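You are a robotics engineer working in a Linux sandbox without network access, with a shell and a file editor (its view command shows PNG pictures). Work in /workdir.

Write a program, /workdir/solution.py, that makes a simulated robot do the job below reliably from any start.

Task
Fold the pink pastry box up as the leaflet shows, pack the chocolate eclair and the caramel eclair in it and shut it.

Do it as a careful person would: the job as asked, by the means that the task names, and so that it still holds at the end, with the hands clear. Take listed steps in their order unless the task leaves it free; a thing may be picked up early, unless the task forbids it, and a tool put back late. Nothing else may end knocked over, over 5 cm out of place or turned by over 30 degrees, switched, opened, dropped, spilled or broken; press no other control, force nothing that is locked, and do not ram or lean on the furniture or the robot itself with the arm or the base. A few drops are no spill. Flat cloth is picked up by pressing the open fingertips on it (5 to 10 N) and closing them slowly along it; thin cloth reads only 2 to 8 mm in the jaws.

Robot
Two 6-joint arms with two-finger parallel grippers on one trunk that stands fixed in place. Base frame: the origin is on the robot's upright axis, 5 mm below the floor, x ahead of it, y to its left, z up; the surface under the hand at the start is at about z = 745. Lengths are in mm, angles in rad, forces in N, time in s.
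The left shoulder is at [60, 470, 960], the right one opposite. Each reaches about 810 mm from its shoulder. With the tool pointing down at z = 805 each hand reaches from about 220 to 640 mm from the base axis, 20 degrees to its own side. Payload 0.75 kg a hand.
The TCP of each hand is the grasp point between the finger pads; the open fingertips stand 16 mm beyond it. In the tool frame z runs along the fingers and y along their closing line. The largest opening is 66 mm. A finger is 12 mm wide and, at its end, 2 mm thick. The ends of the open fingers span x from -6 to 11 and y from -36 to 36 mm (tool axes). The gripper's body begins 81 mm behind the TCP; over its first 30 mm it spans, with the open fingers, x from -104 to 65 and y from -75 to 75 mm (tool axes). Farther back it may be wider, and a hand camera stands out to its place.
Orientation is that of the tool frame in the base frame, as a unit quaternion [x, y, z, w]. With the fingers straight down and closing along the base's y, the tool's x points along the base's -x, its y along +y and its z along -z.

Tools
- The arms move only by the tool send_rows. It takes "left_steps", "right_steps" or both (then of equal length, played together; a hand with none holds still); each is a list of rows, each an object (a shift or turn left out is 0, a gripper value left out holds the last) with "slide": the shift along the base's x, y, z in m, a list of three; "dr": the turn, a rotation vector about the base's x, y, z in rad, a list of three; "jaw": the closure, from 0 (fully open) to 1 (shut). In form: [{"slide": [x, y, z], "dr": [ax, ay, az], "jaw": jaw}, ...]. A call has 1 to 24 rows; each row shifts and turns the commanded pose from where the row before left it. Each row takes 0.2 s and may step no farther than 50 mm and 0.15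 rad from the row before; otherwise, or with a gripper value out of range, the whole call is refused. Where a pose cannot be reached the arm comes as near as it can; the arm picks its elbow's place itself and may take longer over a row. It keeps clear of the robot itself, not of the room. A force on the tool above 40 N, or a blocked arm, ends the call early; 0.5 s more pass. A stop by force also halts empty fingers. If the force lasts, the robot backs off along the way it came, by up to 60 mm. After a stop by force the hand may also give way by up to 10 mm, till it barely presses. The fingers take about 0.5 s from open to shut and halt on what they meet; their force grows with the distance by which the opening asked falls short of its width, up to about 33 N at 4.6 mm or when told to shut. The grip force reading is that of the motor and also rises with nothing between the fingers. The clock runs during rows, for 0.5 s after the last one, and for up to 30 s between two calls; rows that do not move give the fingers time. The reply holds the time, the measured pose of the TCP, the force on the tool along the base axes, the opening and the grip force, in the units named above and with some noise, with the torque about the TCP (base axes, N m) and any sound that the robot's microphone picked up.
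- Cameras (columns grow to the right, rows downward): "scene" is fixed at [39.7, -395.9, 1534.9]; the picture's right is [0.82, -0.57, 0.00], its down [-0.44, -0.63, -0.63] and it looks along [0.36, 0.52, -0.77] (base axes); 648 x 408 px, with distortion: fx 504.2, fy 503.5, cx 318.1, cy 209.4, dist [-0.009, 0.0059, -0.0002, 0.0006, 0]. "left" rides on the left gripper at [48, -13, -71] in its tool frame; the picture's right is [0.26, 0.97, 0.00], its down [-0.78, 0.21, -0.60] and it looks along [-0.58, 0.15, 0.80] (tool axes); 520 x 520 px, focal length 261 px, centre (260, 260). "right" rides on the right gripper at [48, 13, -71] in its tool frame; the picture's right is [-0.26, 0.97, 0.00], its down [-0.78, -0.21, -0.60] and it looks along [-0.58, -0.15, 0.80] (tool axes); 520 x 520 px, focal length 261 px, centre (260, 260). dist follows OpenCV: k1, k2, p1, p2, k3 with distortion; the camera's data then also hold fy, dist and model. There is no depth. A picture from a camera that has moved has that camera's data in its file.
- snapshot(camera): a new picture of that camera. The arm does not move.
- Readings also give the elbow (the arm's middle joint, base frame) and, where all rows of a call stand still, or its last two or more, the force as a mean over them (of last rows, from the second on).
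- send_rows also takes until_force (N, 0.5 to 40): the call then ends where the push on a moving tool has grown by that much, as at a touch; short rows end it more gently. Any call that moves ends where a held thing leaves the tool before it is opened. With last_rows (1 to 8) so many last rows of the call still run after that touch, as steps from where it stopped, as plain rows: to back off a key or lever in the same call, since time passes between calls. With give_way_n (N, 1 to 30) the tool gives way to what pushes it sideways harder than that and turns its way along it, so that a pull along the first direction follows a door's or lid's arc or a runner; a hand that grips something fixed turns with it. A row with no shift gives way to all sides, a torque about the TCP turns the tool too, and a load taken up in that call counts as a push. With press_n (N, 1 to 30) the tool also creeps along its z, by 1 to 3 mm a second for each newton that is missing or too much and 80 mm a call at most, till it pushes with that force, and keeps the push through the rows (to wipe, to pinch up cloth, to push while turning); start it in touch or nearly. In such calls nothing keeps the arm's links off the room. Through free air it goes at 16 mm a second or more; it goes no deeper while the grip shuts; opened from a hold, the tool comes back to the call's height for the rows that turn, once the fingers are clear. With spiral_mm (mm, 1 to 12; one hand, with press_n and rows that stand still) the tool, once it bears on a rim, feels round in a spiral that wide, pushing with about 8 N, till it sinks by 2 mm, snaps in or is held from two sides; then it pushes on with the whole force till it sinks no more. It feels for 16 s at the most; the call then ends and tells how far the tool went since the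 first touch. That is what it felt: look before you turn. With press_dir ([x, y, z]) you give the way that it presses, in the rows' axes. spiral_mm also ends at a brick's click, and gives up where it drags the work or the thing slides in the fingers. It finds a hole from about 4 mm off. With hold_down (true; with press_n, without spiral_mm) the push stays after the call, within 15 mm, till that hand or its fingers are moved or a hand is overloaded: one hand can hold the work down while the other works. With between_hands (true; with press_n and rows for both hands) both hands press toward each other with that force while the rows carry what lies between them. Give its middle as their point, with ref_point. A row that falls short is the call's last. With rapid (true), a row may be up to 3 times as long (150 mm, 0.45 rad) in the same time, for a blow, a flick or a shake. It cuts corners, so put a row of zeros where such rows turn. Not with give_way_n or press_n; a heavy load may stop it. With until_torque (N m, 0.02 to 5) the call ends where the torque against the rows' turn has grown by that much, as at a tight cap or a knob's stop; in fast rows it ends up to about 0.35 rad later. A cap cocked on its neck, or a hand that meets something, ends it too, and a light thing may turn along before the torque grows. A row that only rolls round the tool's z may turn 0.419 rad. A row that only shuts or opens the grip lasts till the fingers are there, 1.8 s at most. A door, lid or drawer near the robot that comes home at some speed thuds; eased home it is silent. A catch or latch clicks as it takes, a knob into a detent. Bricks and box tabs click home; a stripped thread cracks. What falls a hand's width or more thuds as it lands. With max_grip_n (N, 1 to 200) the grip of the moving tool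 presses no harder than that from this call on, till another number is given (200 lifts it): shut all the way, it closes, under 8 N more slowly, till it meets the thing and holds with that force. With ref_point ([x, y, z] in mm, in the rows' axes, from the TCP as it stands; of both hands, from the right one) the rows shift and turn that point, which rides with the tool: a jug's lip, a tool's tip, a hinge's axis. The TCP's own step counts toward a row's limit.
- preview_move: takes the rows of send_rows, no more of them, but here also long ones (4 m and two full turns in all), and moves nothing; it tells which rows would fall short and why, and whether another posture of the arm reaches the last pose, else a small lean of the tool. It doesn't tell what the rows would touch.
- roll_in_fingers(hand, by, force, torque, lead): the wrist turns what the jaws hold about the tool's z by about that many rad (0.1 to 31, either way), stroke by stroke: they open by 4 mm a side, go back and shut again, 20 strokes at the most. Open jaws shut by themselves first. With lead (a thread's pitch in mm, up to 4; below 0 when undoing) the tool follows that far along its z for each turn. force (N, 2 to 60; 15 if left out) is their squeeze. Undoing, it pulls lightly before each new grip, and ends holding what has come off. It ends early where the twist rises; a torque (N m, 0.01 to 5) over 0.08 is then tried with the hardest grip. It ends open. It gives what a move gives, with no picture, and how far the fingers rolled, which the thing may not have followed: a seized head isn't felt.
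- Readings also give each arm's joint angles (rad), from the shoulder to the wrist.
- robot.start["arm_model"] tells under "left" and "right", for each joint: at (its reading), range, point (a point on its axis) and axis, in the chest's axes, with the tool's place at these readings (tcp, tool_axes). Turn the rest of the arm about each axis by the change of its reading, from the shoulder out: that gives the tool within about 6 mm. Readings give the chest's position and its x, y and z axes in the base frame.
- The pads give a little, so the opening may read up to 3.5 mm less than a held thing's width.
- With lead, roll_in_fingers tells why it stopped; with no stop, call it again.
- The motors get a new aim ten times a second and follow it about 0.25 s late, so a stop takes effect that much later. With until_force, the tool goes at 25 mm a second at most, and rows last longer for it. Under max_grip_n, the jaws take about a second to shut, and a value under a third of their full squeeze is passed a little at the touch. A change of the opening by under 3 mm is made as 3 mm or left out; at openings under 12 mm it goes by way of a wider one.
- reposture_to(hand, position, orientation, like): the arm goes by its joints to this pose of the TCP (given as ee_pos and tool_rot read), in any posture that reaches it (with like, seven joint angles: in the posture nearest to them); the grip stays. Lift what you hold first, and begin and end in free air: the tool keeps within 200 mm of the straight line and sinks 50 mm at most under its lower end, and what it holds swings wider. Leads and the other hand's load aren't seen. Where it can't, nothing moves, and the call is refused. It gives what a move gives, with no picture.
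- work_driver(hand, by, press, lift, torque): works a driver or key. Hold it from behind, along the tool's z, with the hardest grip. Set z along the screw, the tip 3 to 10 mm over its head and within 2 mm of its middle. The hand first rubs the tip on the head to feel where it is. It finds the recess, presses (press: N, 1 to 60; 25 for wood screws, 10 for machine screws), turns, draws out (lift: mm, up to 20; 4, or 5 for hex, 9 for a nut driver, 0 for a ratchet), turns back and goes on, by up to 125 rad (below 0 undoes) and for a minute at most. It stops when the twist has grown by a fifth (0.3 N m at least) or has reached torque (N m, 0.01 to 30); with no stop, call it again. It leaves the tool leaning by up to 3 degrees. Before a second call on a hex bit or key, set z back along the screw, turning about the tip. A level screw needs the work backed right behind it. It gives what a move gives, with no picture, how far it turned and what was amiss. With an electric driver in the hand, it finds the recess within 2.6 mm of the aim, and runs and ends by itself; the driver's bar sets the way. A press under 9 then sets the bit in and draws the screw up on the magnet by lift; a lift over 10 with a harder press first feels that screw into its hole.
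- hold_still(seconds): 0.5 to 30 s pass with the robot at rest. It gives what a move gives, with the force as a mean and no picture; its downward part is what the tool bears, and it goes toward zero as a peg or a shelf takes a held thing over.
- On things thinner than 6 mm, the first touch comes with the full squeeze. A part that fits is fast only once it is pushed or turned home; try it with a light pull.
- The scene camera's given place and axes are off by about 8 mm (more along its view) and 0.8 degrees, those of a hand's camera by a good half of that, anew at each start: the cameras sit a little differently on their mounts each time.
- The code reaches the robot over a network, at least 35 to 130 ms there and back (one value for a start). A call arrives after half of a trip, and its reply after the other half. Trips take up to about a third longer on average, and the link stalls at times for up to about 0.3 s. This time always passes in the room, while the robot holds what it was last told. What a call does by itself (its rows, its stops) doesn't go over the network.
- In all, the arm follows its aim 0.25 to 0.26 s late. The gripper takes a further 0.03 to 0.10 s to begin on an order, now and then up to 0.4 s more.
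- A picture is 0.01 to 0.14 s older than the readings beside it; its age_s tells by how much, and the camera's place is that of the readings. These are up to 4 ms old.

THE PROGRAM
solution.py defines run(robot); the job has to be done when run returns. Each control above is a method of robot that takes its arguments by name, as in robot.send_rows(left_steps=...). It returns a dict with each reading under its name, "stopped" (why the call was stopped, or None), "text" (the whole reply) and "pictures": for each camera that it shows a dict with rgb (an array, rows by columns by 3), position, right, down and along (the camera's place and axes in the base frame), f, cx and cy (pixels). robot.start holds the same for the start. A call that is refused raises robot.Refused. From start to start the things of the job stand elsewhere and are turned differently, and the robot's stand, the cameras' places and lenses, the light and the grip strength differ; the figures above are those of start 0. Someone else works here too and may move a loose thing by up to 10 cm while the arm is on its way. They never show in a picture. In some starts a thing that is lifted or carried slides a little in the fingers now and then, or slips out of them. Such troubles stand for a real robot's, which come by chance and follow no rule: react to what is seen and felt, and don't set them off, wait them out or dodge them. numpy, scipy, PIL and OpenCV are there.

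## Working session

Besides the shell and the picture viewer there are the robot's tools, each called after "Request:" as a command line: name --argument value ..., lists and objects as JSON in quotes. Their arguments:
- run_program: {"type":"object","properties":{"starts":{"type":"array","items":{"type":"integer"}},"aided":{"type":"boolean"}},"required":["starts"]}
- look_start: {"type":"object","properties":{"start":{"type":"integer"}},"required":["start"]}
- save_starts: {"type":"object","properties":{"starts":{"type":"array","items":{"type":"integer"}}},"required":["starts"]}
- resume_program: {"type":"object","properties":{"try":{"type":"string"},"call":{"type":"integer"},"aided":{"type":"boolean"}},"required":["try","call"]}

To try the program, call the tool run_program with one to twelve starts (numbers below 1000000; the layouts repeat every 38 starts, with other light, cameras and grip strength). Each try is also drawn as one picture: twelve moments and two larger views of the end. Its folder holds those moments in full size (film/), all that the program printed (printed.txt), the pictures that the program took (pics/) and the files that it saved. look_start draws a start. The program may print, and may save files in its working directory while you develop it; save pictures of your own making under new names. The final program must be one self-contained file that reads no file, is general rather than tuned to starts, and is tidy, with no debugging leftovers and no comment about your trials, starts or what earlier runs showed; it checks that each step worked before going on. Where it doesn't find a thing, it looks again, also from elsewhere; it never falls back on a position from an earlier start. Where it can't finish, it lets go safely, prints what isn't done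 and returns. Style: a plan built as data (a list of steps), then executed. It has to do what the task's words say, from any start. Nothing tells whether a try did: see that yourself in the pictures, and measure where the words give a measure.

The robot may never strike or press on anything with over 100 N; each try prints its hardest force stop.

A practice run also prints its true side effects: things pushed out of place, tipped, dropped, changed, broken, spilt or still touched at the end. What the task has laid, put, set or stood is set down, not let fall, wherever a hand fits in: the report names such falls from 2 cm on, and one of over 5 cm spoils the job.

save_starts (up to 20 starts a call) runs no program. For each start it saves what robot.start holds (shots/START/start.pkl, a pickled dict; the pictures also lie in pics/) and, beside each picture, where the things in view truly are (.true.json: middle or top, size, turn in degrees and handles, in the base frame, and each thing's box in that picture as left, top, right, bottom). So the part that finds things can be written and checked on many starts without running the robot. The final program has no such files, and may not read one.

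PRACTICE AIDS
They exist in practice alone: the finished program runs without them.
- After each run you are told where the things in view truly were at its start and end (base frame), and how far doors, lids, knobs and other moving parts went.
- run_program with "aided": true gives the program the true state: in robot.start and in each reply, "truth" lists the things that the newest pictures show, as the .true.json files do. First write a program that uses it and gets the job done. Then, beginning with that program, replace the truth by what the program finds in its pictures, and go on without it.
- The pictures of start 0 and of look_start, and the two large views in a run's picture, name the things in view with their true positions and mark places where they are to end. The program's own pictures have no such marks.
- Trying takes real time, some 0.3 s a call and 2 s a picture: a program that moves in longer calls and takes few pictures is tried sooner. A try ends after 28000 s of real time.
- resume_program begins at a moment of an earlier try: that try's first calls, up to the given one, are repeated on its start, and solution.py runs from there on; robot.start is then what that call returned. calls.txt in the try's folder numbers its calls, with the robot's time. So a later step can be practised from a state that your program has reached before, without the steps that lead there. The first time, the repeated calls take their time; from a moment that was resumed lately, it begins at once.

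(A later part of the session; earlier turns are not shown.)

View /workdir/v/sc0.png

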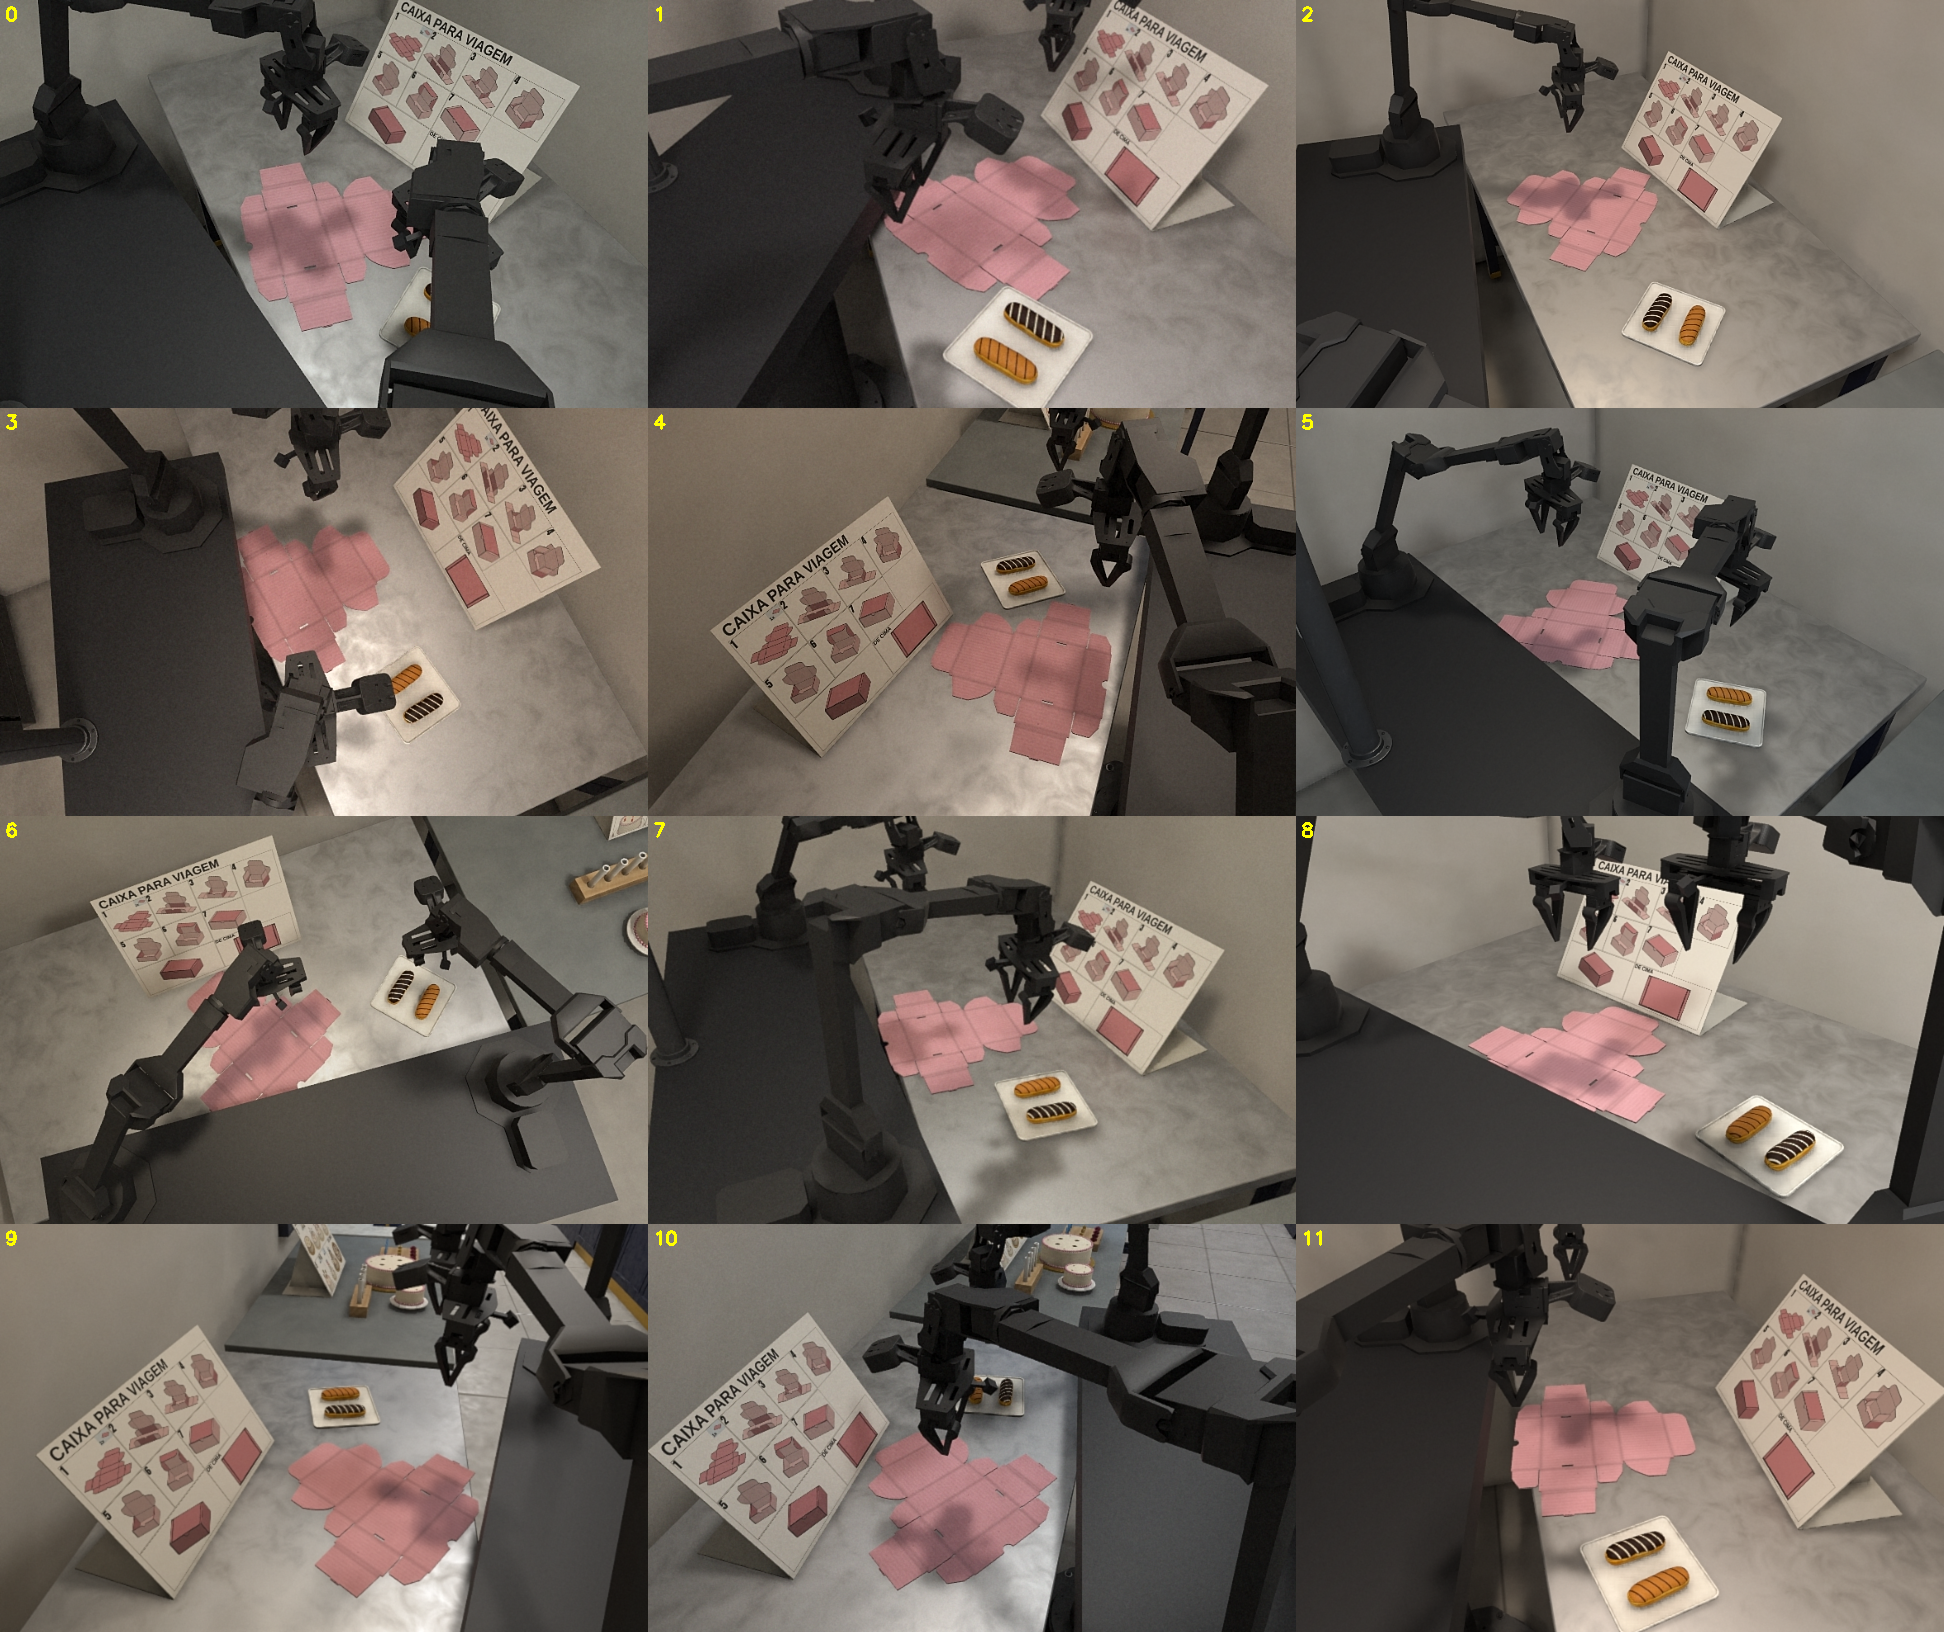

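View /workdir/v/sc1.png

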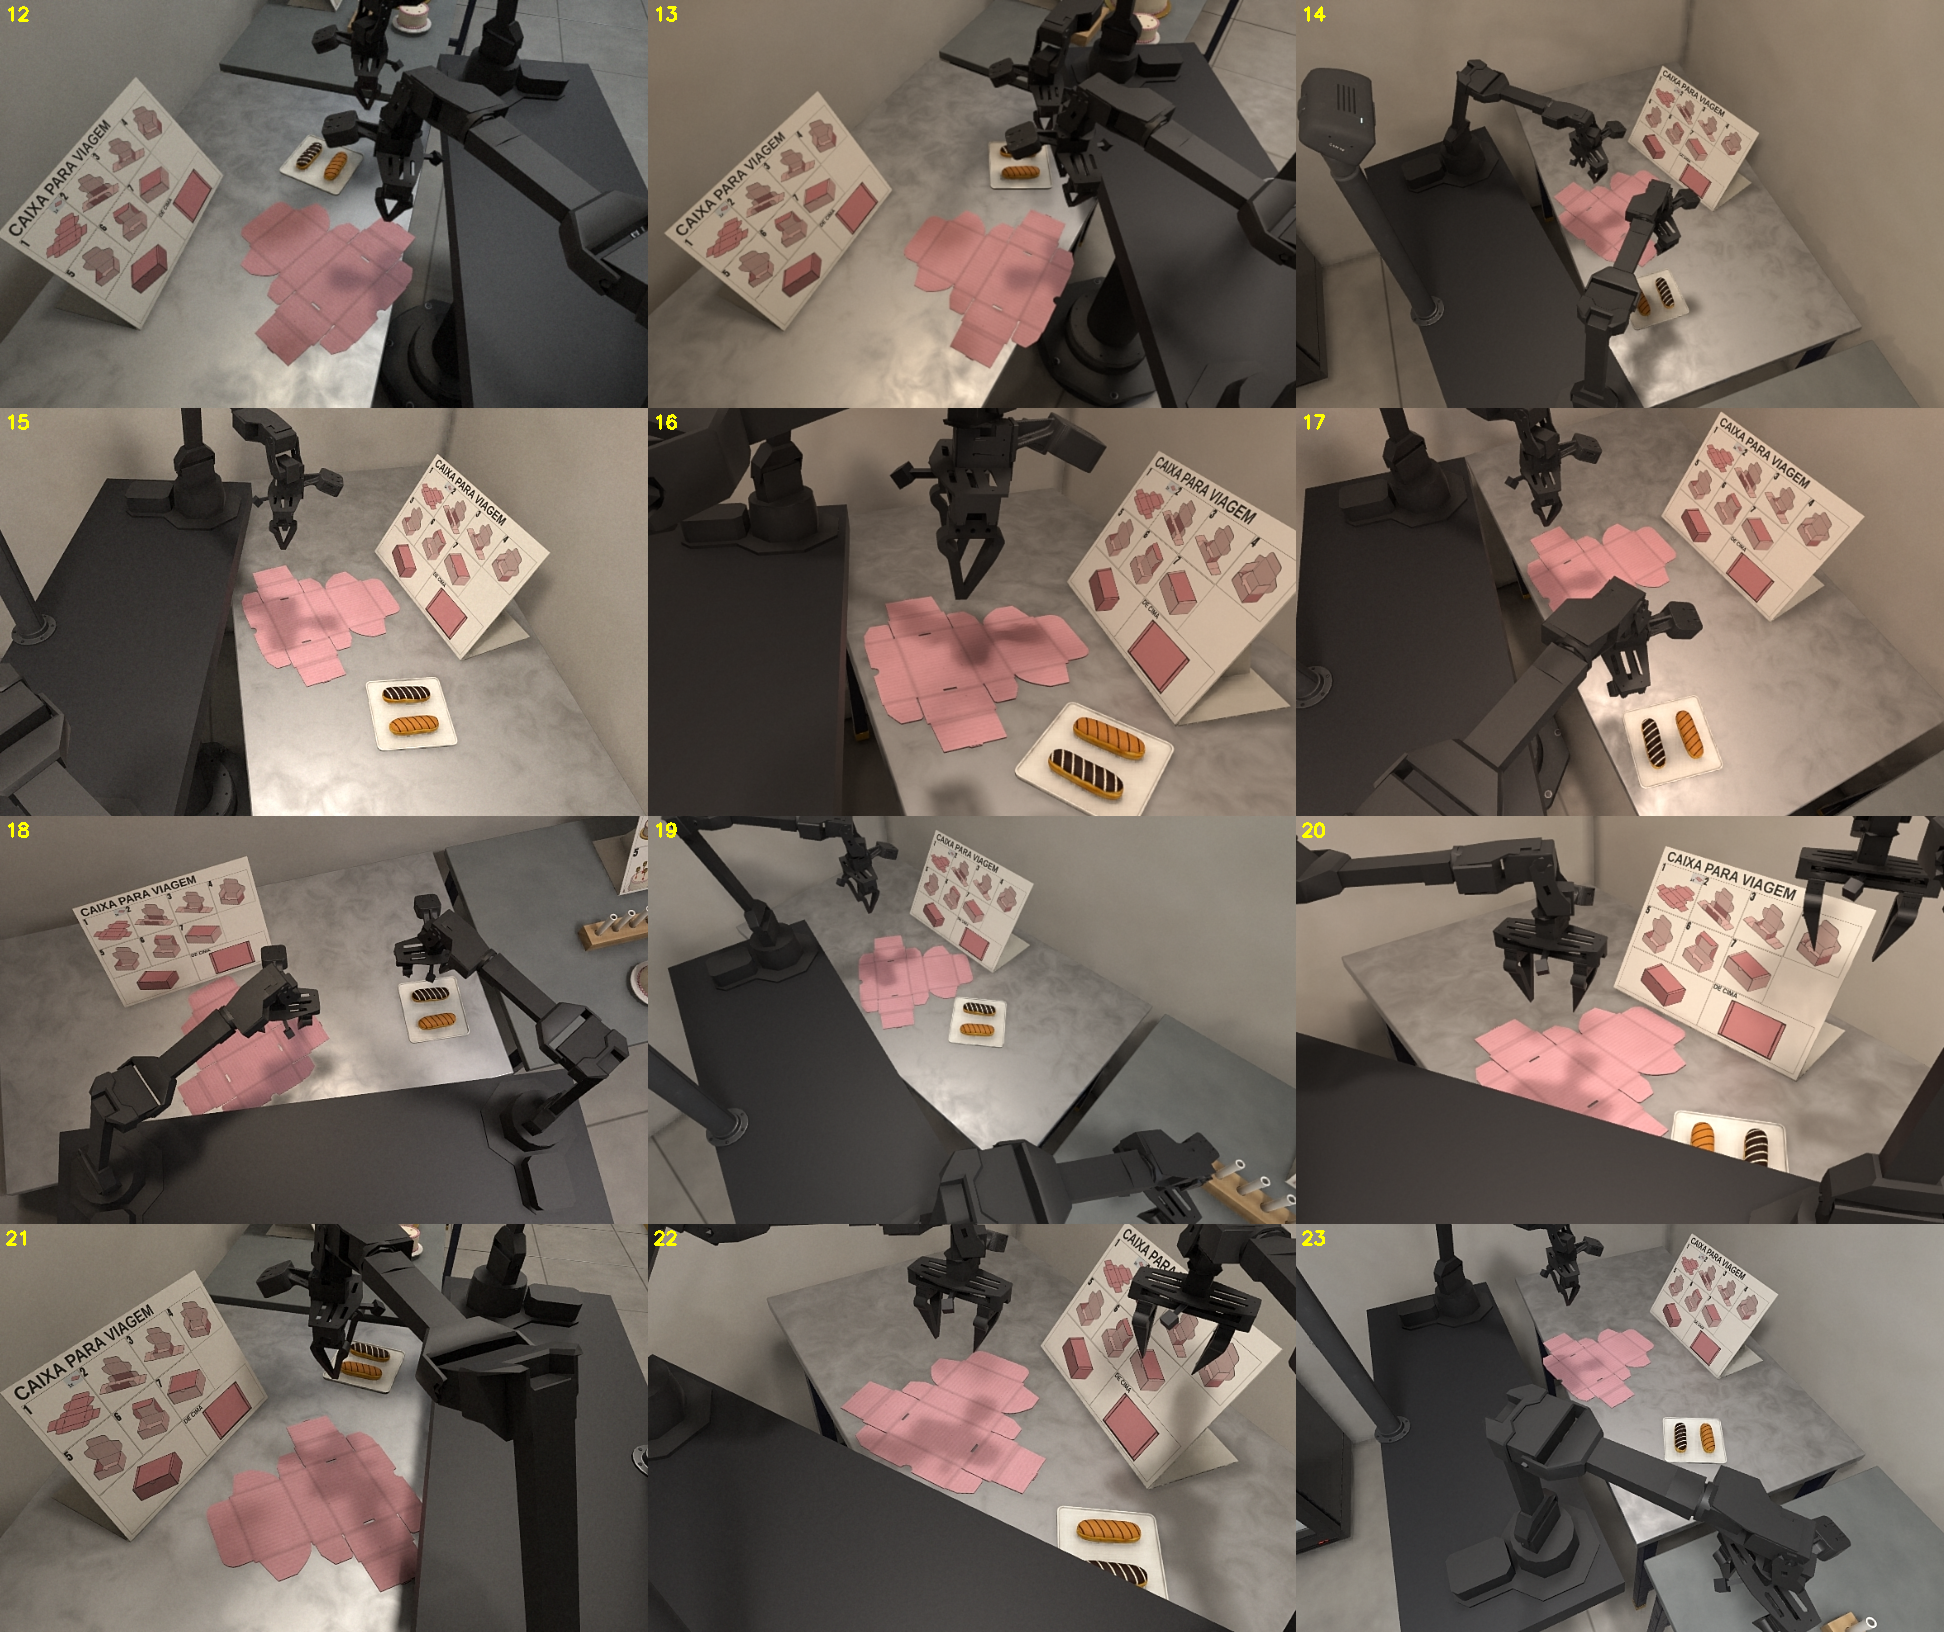

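View /workdir/v/sc2.png

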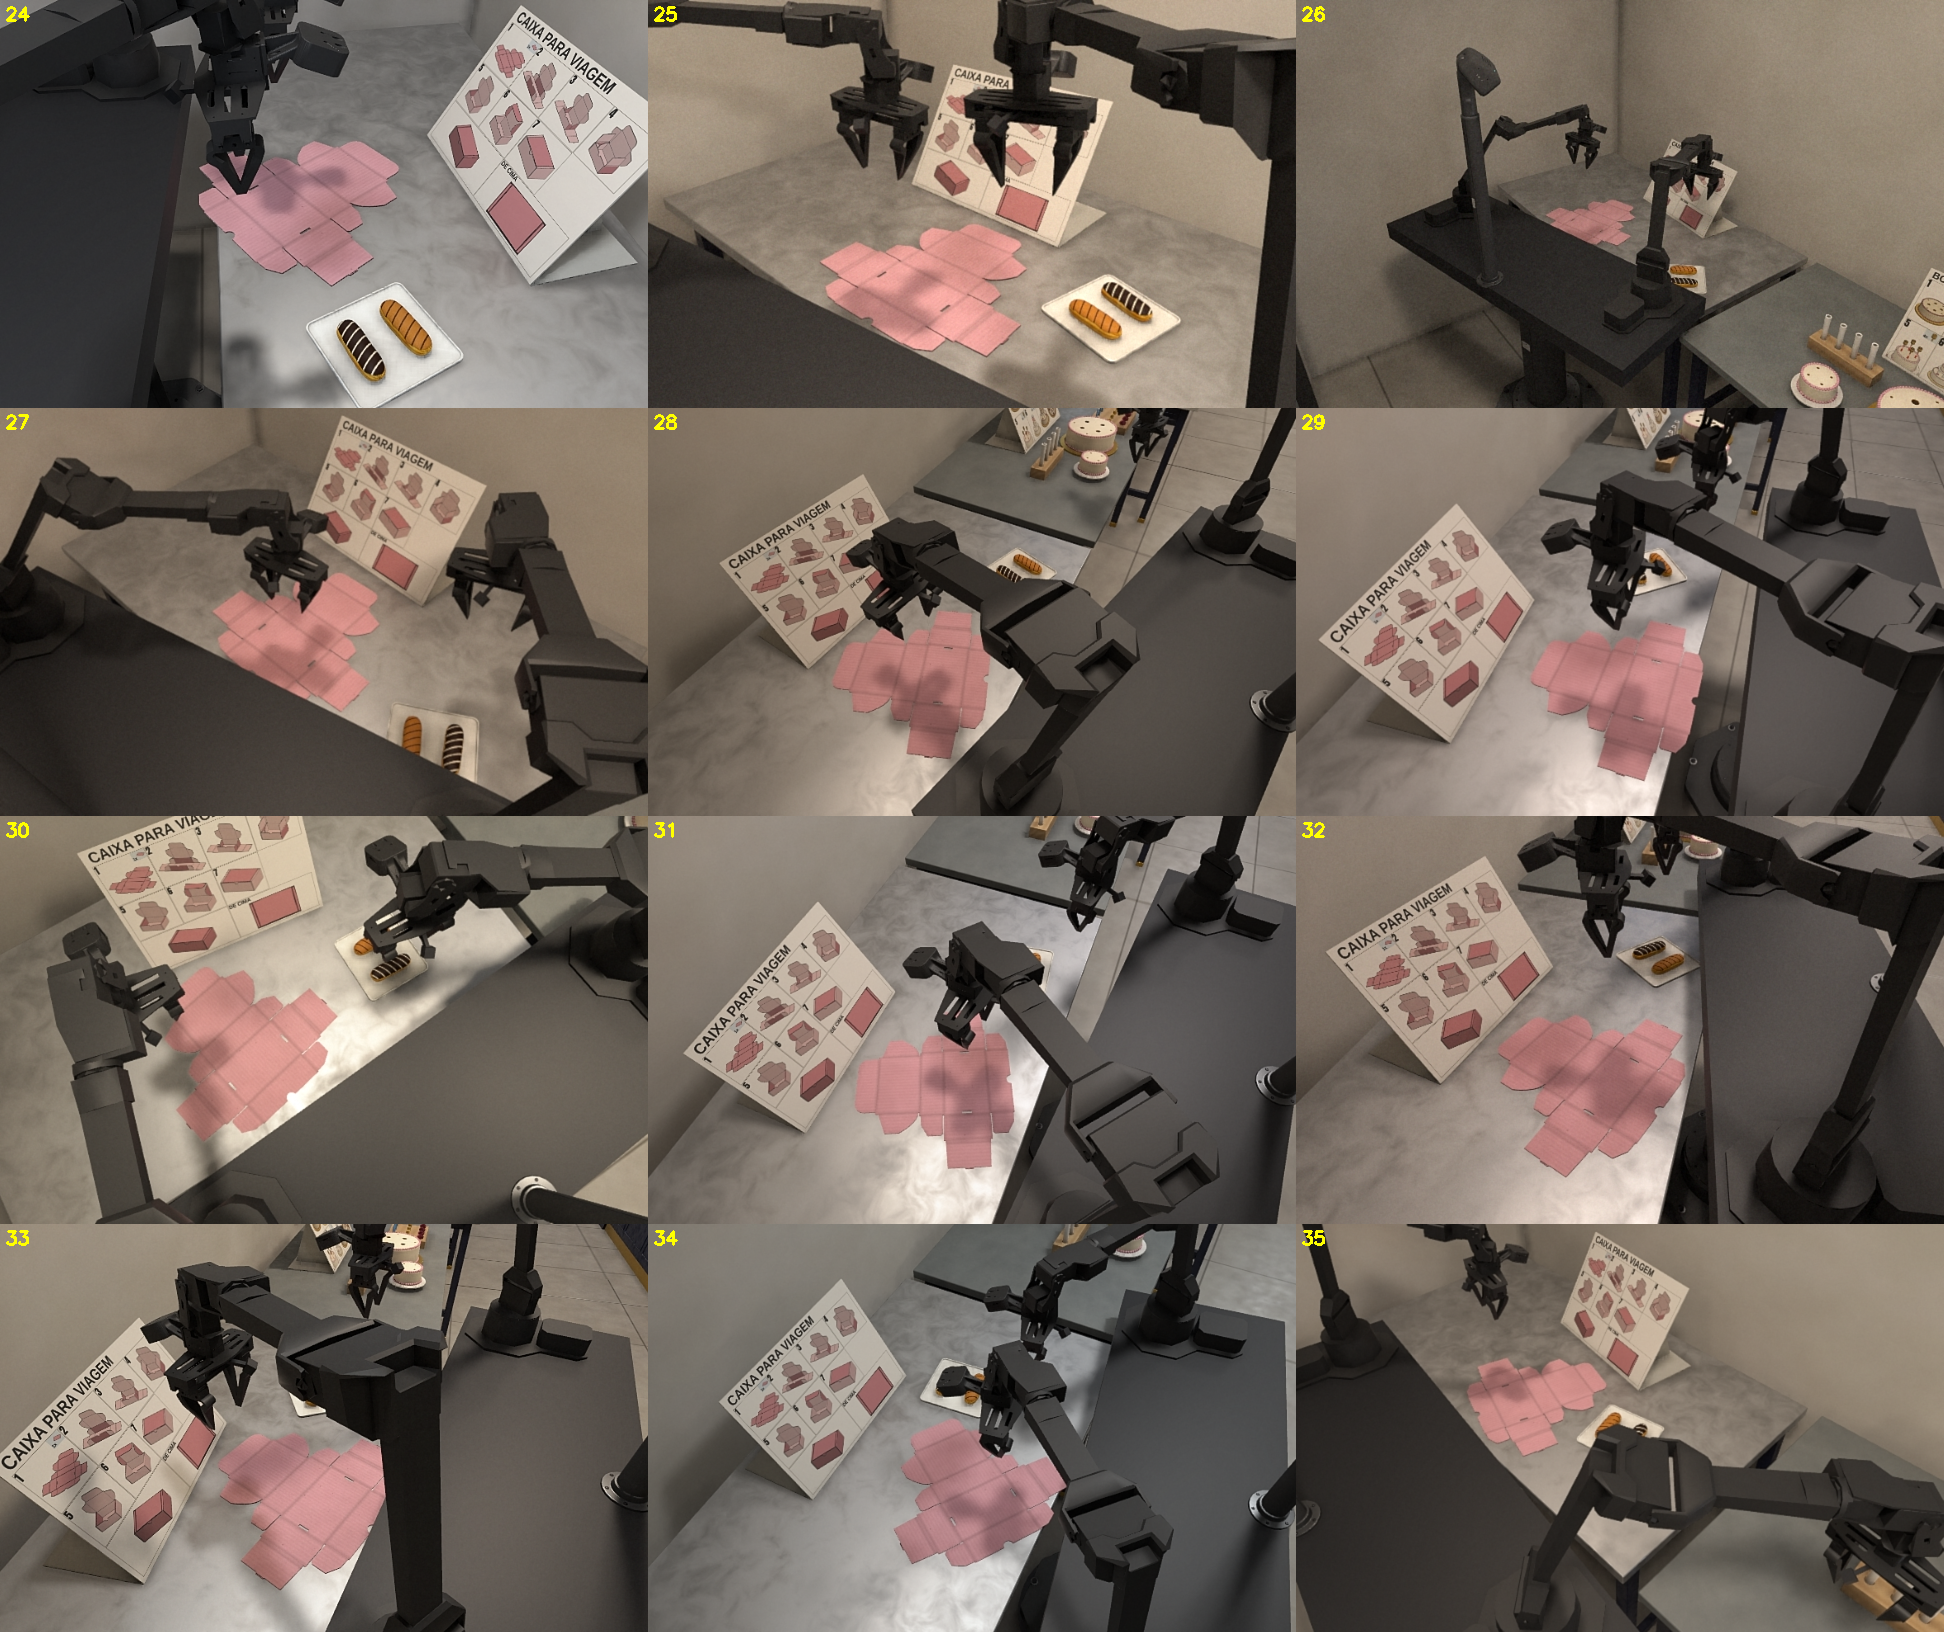

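```bash
cd /workdir; cat > geo.py <<'E'
import json,glob,pickle,numpy as np
from collections import defaultdict
acc=defaultdict(lambda:defaultdict(list))
for s in range(38):
    T={}
    for f in glob.glob(f'shots/{s}/pics/*.true.json'):
        for t in json.load(open(f))['things']:
            T[t['name']]=t
    b=T['pink pastry box']; c=np.array(b['centre']);c[2]=b['foot_top_z'][0]; a=np.radians(b['yaw'])
    R=np.array([[np.cos(a),-np.sin(a),0],[np.sin(a),np.cos(a),0],[0,0,1]])
    for k,t in T.items():
        if k.startswith('pink pastry box '):
            for f in ['centre','pivot','top']:
                if f in t: acc[k][f].append(R.T@(np.array(t[f])-c))
            if 'handles' in t:
                for i,h in enumerate(t['handles']): acc[k][f'h{i}'].append(R.T@(np.array(h)-c))
            if 'axis' in t: acc[k]['axis'].append(R.T@np.array(t['axis'])); acc[k]['now'].append([t['now'],*t['shut_open']])
for k in sorted(acc):
    print(k[16:],len(list(acc[k].values())[0]),{f:np.round(np.mean(v,0),1).tolist() for f,v in acc[k].items()})
for s in range(38):
    d=pickle.load(open(f'shots/{s}/start.pkl','rb'))
    p=d['pictures']
    print(s,d['left_ee_pos'],d['right_ee_pos'],d['chest position'],p['scene']['position'],p['scene']['f'],p['left']['f'],p['right']['f'],p['scene']['rgb'].shape,p['left']['rgb'].shape,p['scene'].get('model'),p['left'].get('dist'),d['arm_model']['left']['point'][0])
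E
python3 geo.py
```

```text
back wall 37 {'centre': [-0.0, 79.1, 1.5], 'pivot': [-0.1, 51.5, 1.5], 'axis': [1.0, 0.0, 0.0], 'now': [0.0, 90.0, 0.0]}
front wall 35 {'centre': [0.0, -78.7, 1.4], 'pivot': [-0.0, -51.5, 1.4], 'axis': [-1.0, -0.0, 0.0], 'now': [0.0, 90.0, 0.0]}
inside 38 {'top': [-0.1, 4.1, 3.0]}
left back ear 33 {'centre': [-102.3, 77.6, 1.5], 'pivot': [-79.8, 79.8, 1.5], 'h0': [-119.4, 73.7, 1.5], 'axis': [-0.0, 1.0, 0.0], 'now': [0.0, 90.0, 0.0]}
left front ear 32 {'centre': [-102.3, -77.8, 1.4], 'pivot': [-79.9, -79.8, 1.4], 'h0': [-119.4, -73.7, 1.4], 'axis': [-0.0, 1.0, 0.0], 'now': [0.0, 90.0, 0.0]}
left inner wall 19 {'centre': [-171.7, 0.1, 1.6], 'pivot': [-145.1, 0.1, 1.6], 'h0': [-191.3, 0.2, 1.6], 'axis': [-0.0, 1.0, 0.0], 'now': [0.0, 90.0, 0.0]}
left lid wing 11 {'centre': [-91.6, 157.1, 1.5], 'pivot': [-71.6, 154.9, 1.5], 'h0': [-109.6, 167.8, 1.5], 'axis': [0.0, 1.0, 0.0], 'now': [0.0, 90.0, 0.0]}
left outer wall 37 {'centre': [-111.1, -0.1, 1.5], 'pivot': [-83.3, -0.0, 1.5], 'axis': [-0.0, 1.0, 0.0], 'now': [0.0, 90.0, 0.0]}
left wall top 29 {'centre': [-141.9, -0.0, 1.5], 'pivot': [-138.3, -0.1, 1.5], 'axis': [-0.0, 1.0, 0.0], 'now': [0.0, 90.0, 0.0]}
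lid 20 {'centre': [0.0, 156.5, 1.3], 'pivot': [0.1, 106.5, 1.3], 'axis': [1.0, 0.0, 0.0], 'now': [0.0, 90.0, 0.0]}
right back ear 31 {'centre': [102.2, 77.7, 1.5], 'pivot': [79.9, 79.7, 1.5], 'h0': [119.3, 73.8, 1.5], 'axis': [0.0, -1.0, 0.0], 'now': [0.0, 90.0, 0.0]}
right front ear 30 {'centre': [102.2, -77.5, 1.4], 'pivot': [79.8, -79.6, 1.4], 'h0': [119.3, -73.7, 1.4], 'axis': [0.0, -1.0, 0.0], 'now': [0.0, 90.0, 0.0]}
right inner wall 24 {'centre': [171.8, -0.2, 1.4], 'pivot': [145.1, 0.0, 1.4], 'h0': [191.2, -0.2, 1.4], 'axis': [-0.0, -1.0, 0.0], 'now': [0.0, 90.0, 0.0]}
right lid wing 17 {'centre': [91.8, 157.1, 1.4], 'pivot': [71.9, 154.9, 1.4], 'h0': [109.8, 167.5, 1.4], 'axis': [0.0, -1.0, 0.0], 'now': [0.0, 90.0, 0.0]}
right outer wall 33 {'centre': [111.0, 0.1, 1.4], 'pivot': [83.3, 0.2, 1.4], 'axis': [0.0, -1.0, 0.0], 'now': [0.0, 90.0, 0.0]}
right wall top 29 {'centre': [141.8, 0.0, 1.4], 'pivot': [138.3, 0.0, 1.4], 'axis': [0.0, -1.0, 0.0], 'now': [0.0, 90.0, 0.0]}
tuck flap 6 {'centre': [0.5, 229.9, 1.5], 'pivot': [0.6, 206.1, 1.5], 'h0': [0.6, 246.1, 1.5], 'axis': [1.0, -0.0, 0.0], 'now': [0.0, 90.0, 0.0]}
0 [340.2, 96.8, 1021.6] [373.6, -187.8, 975.5] [0.0, 0.1, 959.9] [  39.7 -395.9 1534.9] 504.2 261.0 261.0 (408, 648, 3) (520, 520, 3) radial None [60.0, 470.0, -48.1]
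1 [434.6, 279.4, 1025.5] [331.3, -125.5, 1024.7] [0.0, 0.1, 960.0] [ 522.6 -577.6 1431.2] 548.0 261.0 261.0 (408, 648, 3) (520, 520, 3) radial None [60.0, 470.0, -48.1]
2 [429.9, 306.8, 985.4] [365.0, -665.2, 981.0] [-0.0, 0.1, 960.1] [ 242.3 -792.  1645.2] 554.4 261.0 261.0 (408, 648, 3) (520, 520, 3) radial None [60.0, 470.0, -48.1]
3 [363.9, 346.6, 1076.0] [287.1, -43.8, 1058.1] [-0.1, -0.1, 959.8] [ 293.4  -38.5 1720.7] 419.3 261.0 261.0 (408, 648, 3) (520, 520, 3) radial None [60.0, 470.0, -48.0]
4 [290.0, 12.0, 1065.9] [414.0, -317.5, 1043.6] [-0.1, -0.1, 960.1] [ 316.5  571.1 1538.2] 474.9 261.0 261.0 (408, 648, 3) (520, 520, 3) radial None [60.0, 470.0, -48.1]
5 [285.7, 52.1, 1076.4] [366.5, -336.8, 1051.1] [0.0, 0.1, 960.3] [-323.5 -796.  1646.4] 554.4 261.0 261.0 (408, 648, 3) (520, 520, 3) radial None [60.0, 470.0, -48.1]
6 [354.6, 8.8, 1007.9] [341.2, -332.4, 1030.9] [-0.2, 0.1, 960.0] [-1.9000e+00 -7.7000e+00  2.0912e+03] 554.4 261.0 261.0 (408, 648, 3) (520, 520, 3) radial None [60.0, 470.0, -48.1]
7 [290.4, 15.2, 1056.7] [389.7, -313.4, 987.7] [-0.1, -0.1, 960.1] [   19.8 -1014.2  1512.8] 554.4 261.0 261.0 (408, 648, 3) (520, 520, 3) radial None [60.0, 470.0, -48.0]
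8 [343.0, 88.4, 1001.4] [313.6, -165.7, 1057.4] [-0.1, -0.1, 960.0] [-288.1 -459.8 1324.2] 554.4 261.0 261.0 (408, 648, 3) (520, 520, 3) radial None [60.0, 470.0, -48.0]
9 [282.1, 66.7, 1065.6] [354.3, -222.5, 1051.4] [-0.0, -0.1, 959.8] [ 224.6  689.9 1412.5] 459.0 261.0 261.0 (408, 648, 3) (520, 520, 3) radial None [60.0, 470.0, -48.1]
10 [399.7, 200.0, 994.2] [391.1, -148.3, 976.3] [0.1, 0.1, 960.1] [ 292.7  675.2 1434.9] 444.9 261.0 261.0 (408, 648, 3) (520, 520, 3) radial None [60.0, 470.0, -48.1]
11 [359.0, 215.7, 1063.9] [282.0, -67.9, 1032.4] [-0.0, 0.1, 960.1] [ 334.9 -583.5 1367.3] 484.9 261.0 261.0 (408, 648, 3) (520, 520, 3) radial None [60.0, 470.0, -48.1]
12 [328.0, 134.0, 1021.1] [376.5, -181.5, 981.7] [-0.2, 0.0, 959.9] [ 384.9  584.3 1543.8] 437.2 261.0 261.0 (408, 648, 3) (520, 520, 3) radial None [60.0, 470.0, -48.1]
13 [335.2, 114.1, 1034.7] [333.8, -118.5, 984.8] [0.0, -0.0, 960.0] [ 532.3  594.2 1628.4] 452.8 261.0 261.0 (408, 648, 3) (520, 520, 3) radial None [60.0, 470.0, -48.1]
14 [338.9, 103.1, 1013.0] [366.2, -202.8, 1032.9] [-0.0, -0.0, 960.0] [ -87.2 -860.  2185.2] 554.4 261.0 261.0 (408, 648, 3) (520, 520, 3) radial None [60.0, 470.0, -48.1]
15 [322.9, 146.0, 1004.4] [351.9, -687.2, 1020.6] [0.1, -0.1, 960.0] [ 415.9 -775.6 1691.4] 554.4 261.0 261.0 (408, 648, 3) (520, 520, 3) radial None [60.0, 470.0, -48.1]
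16 [382.8, 168.3, 981.7] [319.2, -154.1, 1066.0] [0.1, -0.1, 960.0] [ 243.5 -631.5 1326.2] 554.4 261.0 261.0 (408, 648, 3) (520, 520, 3) radial None [60.0, 470.0, -48.0]
17 [324.5, 141.0, 1021.1] [352.9, -224.6, 1002.7] [0.2, -0.0, 960.0] [ 254.3 -512.  1635.2] 437.4 261.0 261.0 (408, 648, 3) (520, 520, 3) radial None [60.0, 470.0, -48.0]
18 [284.9, 56.9, 1074.0] [388.1, -259.7, 1032.8] [-0.0, 0.1, 960.0] [ -91.3   34.9 2110.4] 554.4 261.0 261.0 (408, 648, 3) (520, 520, 3) radial None [60.0, 470.0, -48.1]
19 [315.7, 341.6, 1016.7] [402.4, -583.6, 934.5] [0.1, 0.0, 959.9] [  55.9 -565.9 1679.5] 389.8 261.0 261.0 (408, 648, 3) (520, 520, 3) radial None [60.0, 470.0, -48.1]
20 [287.2, -37.4, 939.7] [359.9, -404.9, 1058.0] [-0.1, 0.1, 960.0] [-285.8 -352.1 1384.2] 554.4 261.0 261.0 (408, 648, 3) (520, 520, 3) radial None [60.0, 470.0, -48.0]
21 [347.7, 64.9, 1010.4] [393.7, -295.8, 1044.7] [-0.1, -0.1, 960.0] [ 256.   652.2 1436.4] 480.2 261.0 261.0 (408, 648, 3) (520, 520, 3) radial None [60.0, 470.0, -48.1]
22 [350.4, 46.6, 981.1] [412.0, -255.5, 1024.0] [-0.1, -0.1, 959.9] [-230.9 -294.3 1485.3] 554.4 261.0 261.0 (408, 648, 3) (520, 520, 3) radial None [60.0, 470.0, -48.0]
23 [331.9, 124.4, 1014.3] [299.0, -745.4, 1036.9] [0.0, 0.1, 960.1] [  53.9 -833.9 1644.1] 395.8 261.0 261.0 (408, 648, 3) (520, 520, 3) radial None [60.0, 470.0, -48.1]
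24 [366.0, 201.8, 983.1] [320.0, -151.9, 1053.3] [0.1, -0.1, 960.0] [ 357.6 -619.1 1402.4] 554.4 261.0 261.0 (408, 648, 3) (520, 520, 3) radial None [60.0, 470.0, -48.0]
25 [338.5, 103.0, 994.1] [320.0, -151.0, 1043.8] [-0.3, 0.2, 960.0] [-225.8 -414.5 1331.8] 554.4 261.0 261.0 (408, 648, 3) (520, 520, 3) radial None [60.0, 470.0, -48.1]
26 [287.8, 36.6, 1083.4] [454.6, -382.1, 1031.7] [0.2, -0.0, 960.0] [-1102.7 -1306.2  1940.5] 554.4 261.0 261.0 (408, 648, 3) (520, 520, 3) radial None [60.0, 470.0, -48.1]
27 [288.7, -19.1, 951.2] [346.3, -358.2, 1031.3] [0.2, -0.1, 959.8] [-203.4 -377.2 1592.1] 486.0 261.0 261.0 (408, 648, 3) (520, 520, 3) radial None [60.0, 470.0, -48.1]
28 [372.9, 408.2, 989.5] [401.5, -587.3, 929.8] [-0.1, -0.1, 959.9] [ -16.3  672.6 1537. ] 395.7 261.0 261.0 (408, 648, 3) (520, 520, 3) radial None [60.0, 470.0, -48.1]
29 [417.8, 275.6, 1042.5] [341.7, -92.5, 1029.4] [0.1, 0.0, 960.1] [ 280.4  731.9 1504.6] 418.5 261.0 261.0 (408, 648, 3) (520, 520, 3) radial None [60.0, 470.0, -48.1]
30 [396.7, 367.5, 1064.1] [288.7, -28.1, 1045.2] [-0.0, -0.1, 960.1] [ 132.5  247.6 1697.5] 435.0 261.0 261.0 (408, 648, 3) (520, 520, 3) radial None [60.0, 470.0, -48.0]
31 [356.5, 288.2, 1042.7] [283.4, -59.3, 1045.0] [-0.0, 0.0, 959.9] [ 174.8  622.6 1630.4] 416.8 261.0 261.0 (408, 648, 3) (520, 520, 3) radial None [60.0, 470.0, -48.0]
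32 [353.1, 224.9, 1060.1] [281.8, -67.7, 1052.5] [-0.1, 0.2, 960.0] [ 283.8  766.8 1403.2] 439.5 261.0 261.0 (408, 648, 3) (520, 520, 3) radial None [60.0, 470.0, -48.0]
33 [435.4, 263.6, 996.4] [335.6, -113.0, 1024.5] [0.1, -0.0, 959.9] [  83.6  683.7 1441.7] 433.4 261.0 261.0 (408, 648, 3) (520, 520, 3) radial None [60.0, 470.0, -48.1]
34 [328.1, 135.0, 1027.5] [332.1, -122.6, 1002.1] [0.0, 0.2, 959.9] [ 203.3  714.6 1836. ] 554.4 261.0 261.0 (408, 648, 3) (520, 520, 3) radial None [60.0, 470.0, -48.0]
35 [360.9, 210.7, 987.2] [414.8, -771.2, 980.9] [0.0, 0.0, 960.0] [ -37.9 -810.4 1623.6] 477.6 261.0 261.0 (408, 648, 3) (520, 520, 3) radial None [60.0, 470.0, -48.1]
36 [353.6, 21.4, 974.2] [327.7, -260.5, 1062.3] [-0.1, -0.2, 959.9] [ 340.8  499.  1627.4] 462.1 261.0 261.0 (408, 648, 3) (520, 520, 3) radial None [60.0, 470.0, -48.0]
37 [310.8, 170.3, 1071.1] [448.3, -726.8, 938.9] [0.0, -0.0, 960.1] [ 271.5  501.  1827.9] 554.4 261.0 261.0 (408, 648, 3) (520, 520, 3) radial None [60.0, 470.0, -48.0]
```

```bash
cd /workdir; cat > solution.py <<'E'
import numpy as np, os, sys, time
from scipy.spatial.transform import Rotation as Ro
def run(robot):
    print(os.getcwd(), os.listdir('.'), os.path.exists('/workdir/geo.py'))
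    print([m for m in dir(robot) if not m.startswith('_')])
    print(robot.start.keys())
    print(str(robot.start.get('truth'))[:1500])
    t=time.time()
    r=robot.send_rows(left_steps=[{"slide":[0.005,0,0],"dr":[0,-0.14,0]}]*10)
    print(time.time()-t)
    print(r.keys(), r['pictures'].keys()); print(r['text']); print(str(r.get('truth'))[:300])
    t=time.time()
    r=robot.snapshot(camera='left')
    print(time.time()-t)
    print(r.keys(), r['pictures'].keys()); print(r['text']); print({k:v for k,v in r['pictures']['left'].items() if k!='rgb'})
    r=robot.send_rows(left_steps=[{"slide":[0.015,-0.005,-0.012]}]*10)
    r=robot.snapshot(camera='left')
    r=robot.snapshot(camera='scene')
    r=robot.preview_move(left_steps=[{"slide":[0.5,-0.005,-0.012]}])
    print(r)
E
```

```text
(no output)
```

Request:
run_program --starts '[0]' --aided true

```text
start 0: the program ran to its end; ended at 5 s after 6 calls; force stops 0; side effects: none; picture: runs/003_start0/film.png
truly, at the start (base frame, mm): pink pastry box middle [343.0, 103.0, 747.0], turned -110.0 degrees; chocolate eclair middle [477.0, -175.0, 762.0], turned -70.0 degrees; pink pastry box inside top [347.0, 102.0, 748.0], turned -110.0 degrees; caramel eclair middle [407.0, -204.0, 762.0], turned -66.0 degrees; white eclair tray middle [442.0, -190.0, 749.0], turned -158.0 degrees; pink pastry box right inner wall middle [285.0, -58.0, 747.0], turned to -0.0 degrees (shut 90.0, open 0.0); pink pastry box right back ear middle [382.0, -19.0, 747.0], turned to 0.0 degrees (shut 90.0, open 0.0); pink pastry box front wall middle [269.0, 130.0, 747.0], turned to 0.0 degrees (shut 90.0, open 0.0); pink pastry box right lid wing middle [460.0, -37.0, 747.0], turned to 0.0 degrees (shut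 90.0, open 0.0); pink pastry box back wall middle [418.0, 76.0, 747.0], turned to -0.0 degrees (shut 90.0, open 0.0); pink pastry box right wall top middle [295.0, -30.0, 747.0], turned to -0.0 degrees (shut 90.0, open 0.0); pink pastry box right outer wall middle [306.0, -1.0, 747.0], turned to -0.0 degrees (shut 90.0, open 0.0); pink pastry box left outer wall middle [381.0, 208.0, 747.0], turned to -0.0 degrees (shut 90.0, open 0.0); pink pastry box right front ear middle [236.0, 33.0, 747.0], turned to -0.0 degrees (shut 90.0, open 0.0); pink pastry box left front ear middle [305.0, 226.0, 747.0], turned to -0.0 degrees (shut 90.0, open 0.0); pink pastry box left back ear middle [451.0, 173.0, 747.0], turned to 0.0 degrees (shut 90.0, open 0.0)
truly, at the end (base frame, mm): pink pastry box middle [343.0, 103.0, 747.0], turned -110.0 degrees; chocolate eclair middle [477.0, -175.0, 762.0], turned -70.0 degrees; pink pastry box inside top [347.0, 102.0, 748.0], turned -110.0 degrees; caramel eclair middle [407.0, -204.0, 762.0], turned -66.0 degrees; pink pastry box tuck flap middle [560.0, 25.0, 747.0], turned to -0.0 degrees (shut 90.0, open 0.0); pink pastry box lid middle [491.0, 50.0, 747.0], turned to -0.0 degrees (shut 90.0, open 0.0); pink pastry box left lid wing middle [522.0, 136.0, 747.0], turned to 0.0 degrees (shut 90.0, open 0.0); pink pastry box right lid wing middle [460.0, -37.0, 747.0], turned to 0.0 degrees (shut 90.0, open 0.0); pink pastry box back wall middle [418.0, 76.0, 747.0], turned to -0.0 degrees (shut 90.0, open 0.0); pink pastry box left back ear middle [451.0, 173.0, 747.0], turned to 0.0 degrees (shut 90.0, open 0.0); leaflet middle [740.0, 134.0, 878.0], turned -83.0 degrees; pink pastry box right back ear middle [382.0, -19.0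, 747.0], turned to 0.0 degrees (shut 90.0, open 0.0); white eclair tray middle [442.0, -190.0, 749.0], turned -158.0 degrees; pink pastry box left outer wall middle [381.0, 208.0, 747.0], turned to -0.0 degrees (shut 90.0, open 0.0); pink pastry box right inner wall middle [285.0, -58.0, 747.0], turned to -0.0 degrees (shut 90.0, open 0.0); pink pastry box left wall top middle [392.0, 237.0, 747.0], turned to -0.0 degrees (shut 90.0, open 0.0)
truly, parts that move: pink pastry box right inner wall turns from 90 (shut) to 0 (open) degrees: -0 at the start, -0 to -0 on the way, -0 at the end; pink pastry box right back ear turns from 90 (shut) to 0 (open) degrees: 0 at the start, 0 to 0 on the way, 0 at the end; pink pastry box front wall turns from 90 (shut) to 0 (open) degrees: 0 at the start, 0 to 0 on the way, 0 at the end; pink pastry box right lid wing turns from 90 (shut) to 0 (open) degrees: 0 at the start, 0 to 0 on the way, 0 at the end; pink pastry box back wall turns from 90 (shut) to 0 (open) degrees: -0 at the start, -0 to -0 on the way, -0 at the end; pink pastry box right wall top turns from 90 (shut) to 0 (open) degrees: -0 at the start, -0 to -0 on the way, -0 at the end; pink pastry box right outer wall turns from 90 (shut) to 0 (open) degrees: -0 at the start, -0 to -0 on the way, -0 at the end; pink pastry box left outer wall turns from 90 (shut) to 0 (open) degrees: -0 at the start, -0 to -0 on the way, -0 at the end
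.0, 25.0], 'yaw': -66.0, 'tilt': 0, 'foot_top_z': [749.0, 774.0]}, {'name': 'pink pastry box tuck flap', 'centre': [560.0, 25.0, 747.0], 'handles': [[575.0, 19.0, 747.0]], 'moves': 'turns', 'axis': [-0.34, -0.94, 0.0], 'pivot': [537.0, 33.0, 747.0], 'now': -0.0, 'shut_open': [90.0, 0.0]}, {'name': 'pink pastry box lid', 'centre': [491.0, 50.0, 747.0], 'moves': 'turns', 'axis': [-0.34, -0.94, 0.0], 'pivot': [444.0, 67.0, 747.0], 'now': -0.0, 'shut_open': [90.0, 0.0]}, {'name': 'pink pastry box left lid wing', 'centre': [522.0, 136.0, 747.0], 'handles': [[538.0, 150.0, 747.0]], 'moves': 'turns', 'axis': [0.94, -0.34, 0.0], 'pivot': [513.0, 118.0, 747.0], 'now': 0.0, 'shut_open': [90.0, 0.0]}, {'name': 'pink pastry box right lid wing', 'centre': [460.0, -37.0, 747.0], 'handles': [[463.0, -57.0, 747.0]], 'moves': 'turns', 'axis': [-0.94, 0.34, 0.0], 'pivot': [464.0, -17.0, 747.0], 'now': 0.0, 'shut_open': [90.0, 0.0]}, {'name': 'pink pastry box back wall', 'centre': [418.0, 76.0, 747.0], 'moves': 'turns', 'axis': [-0.34, -0.94, 0.0], 'pivot': [392.0, 86.0, 747.0], 'now': -0.0, 'shut_open': [90.0, 0.0]}, {'name': 'pink pastry box left back ear', 'centre': [451.0, 173.0, 747.0], 'handles': [[453.0, 190.0, 747.0]], 'moves': 'turns', 'axis': [0.94, -0.34, 0.0], 'pivot': [446.0, 151.0, 747.0], 'now': 0.0, 'shut_open': [90.0, 0.0]}, {'name': 'leaflet', 'centre': [740.0, 134.0, 878.0], 'size': [420.0, 193.0, 265.0], 'yaw': -83.0, 'tilt': 0, 'foot_top_z': [745.0, 1011.0]}, {'name': 'pink pastry box right back ear', 'centre': [382.0, -19.0, 747.0], 'handles': [[372.0, -34.0, 747.0]], 'moves': 'turns', 'axis': [-0.94, 0.34, 0.0], 'pivot': [391.0, 1.0, 747.0], 'now': 0.0, 'shut_open': [90.0, 0.0]}, {'name': 'white eclair tray', 'centre': [442.0, -190.0, 749.0], 'size': [170.0, 160.0, 8.0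], 'yaw': -158.0, 'tilt': 0, 'foot_top_z': [745.0, 753.0]}, {'name': 'pink pastry box left outer wall', 'centre': [381.0, 208.0, 747.0], 'moves': 'turns', 'axis': [0.94, -0.34, 0.0], 'pivot': [372.0, 182.0, 747.0], 'now': -0.0, 'shut_open': [90.0, 0.0]}, {'name': 'pink pastry box right inner wall', 'centre': [285.0, -58.0, 747.0], 'handles': [[278.0, -77.0, 747.0]], 'moves': 'turns', 'axis': [-0.94, 0.34, 0.0], 'pivot': [294.0, -33.0, 747.0], 'now': -0.0, 'shut_open': [90.0, 0.0]}, {'name': 'pink pastry box left wall top', 'centre': [392.0, 237.0, 747.0], 'moves': 'turns', 'axis': [0.94, -0.34, 0.0], 'pivot': [390.0, 233.0, 747.0], 'now': -0.0, 'shut_open': [90.0, 0.0]}], 'pictures': {}}
```

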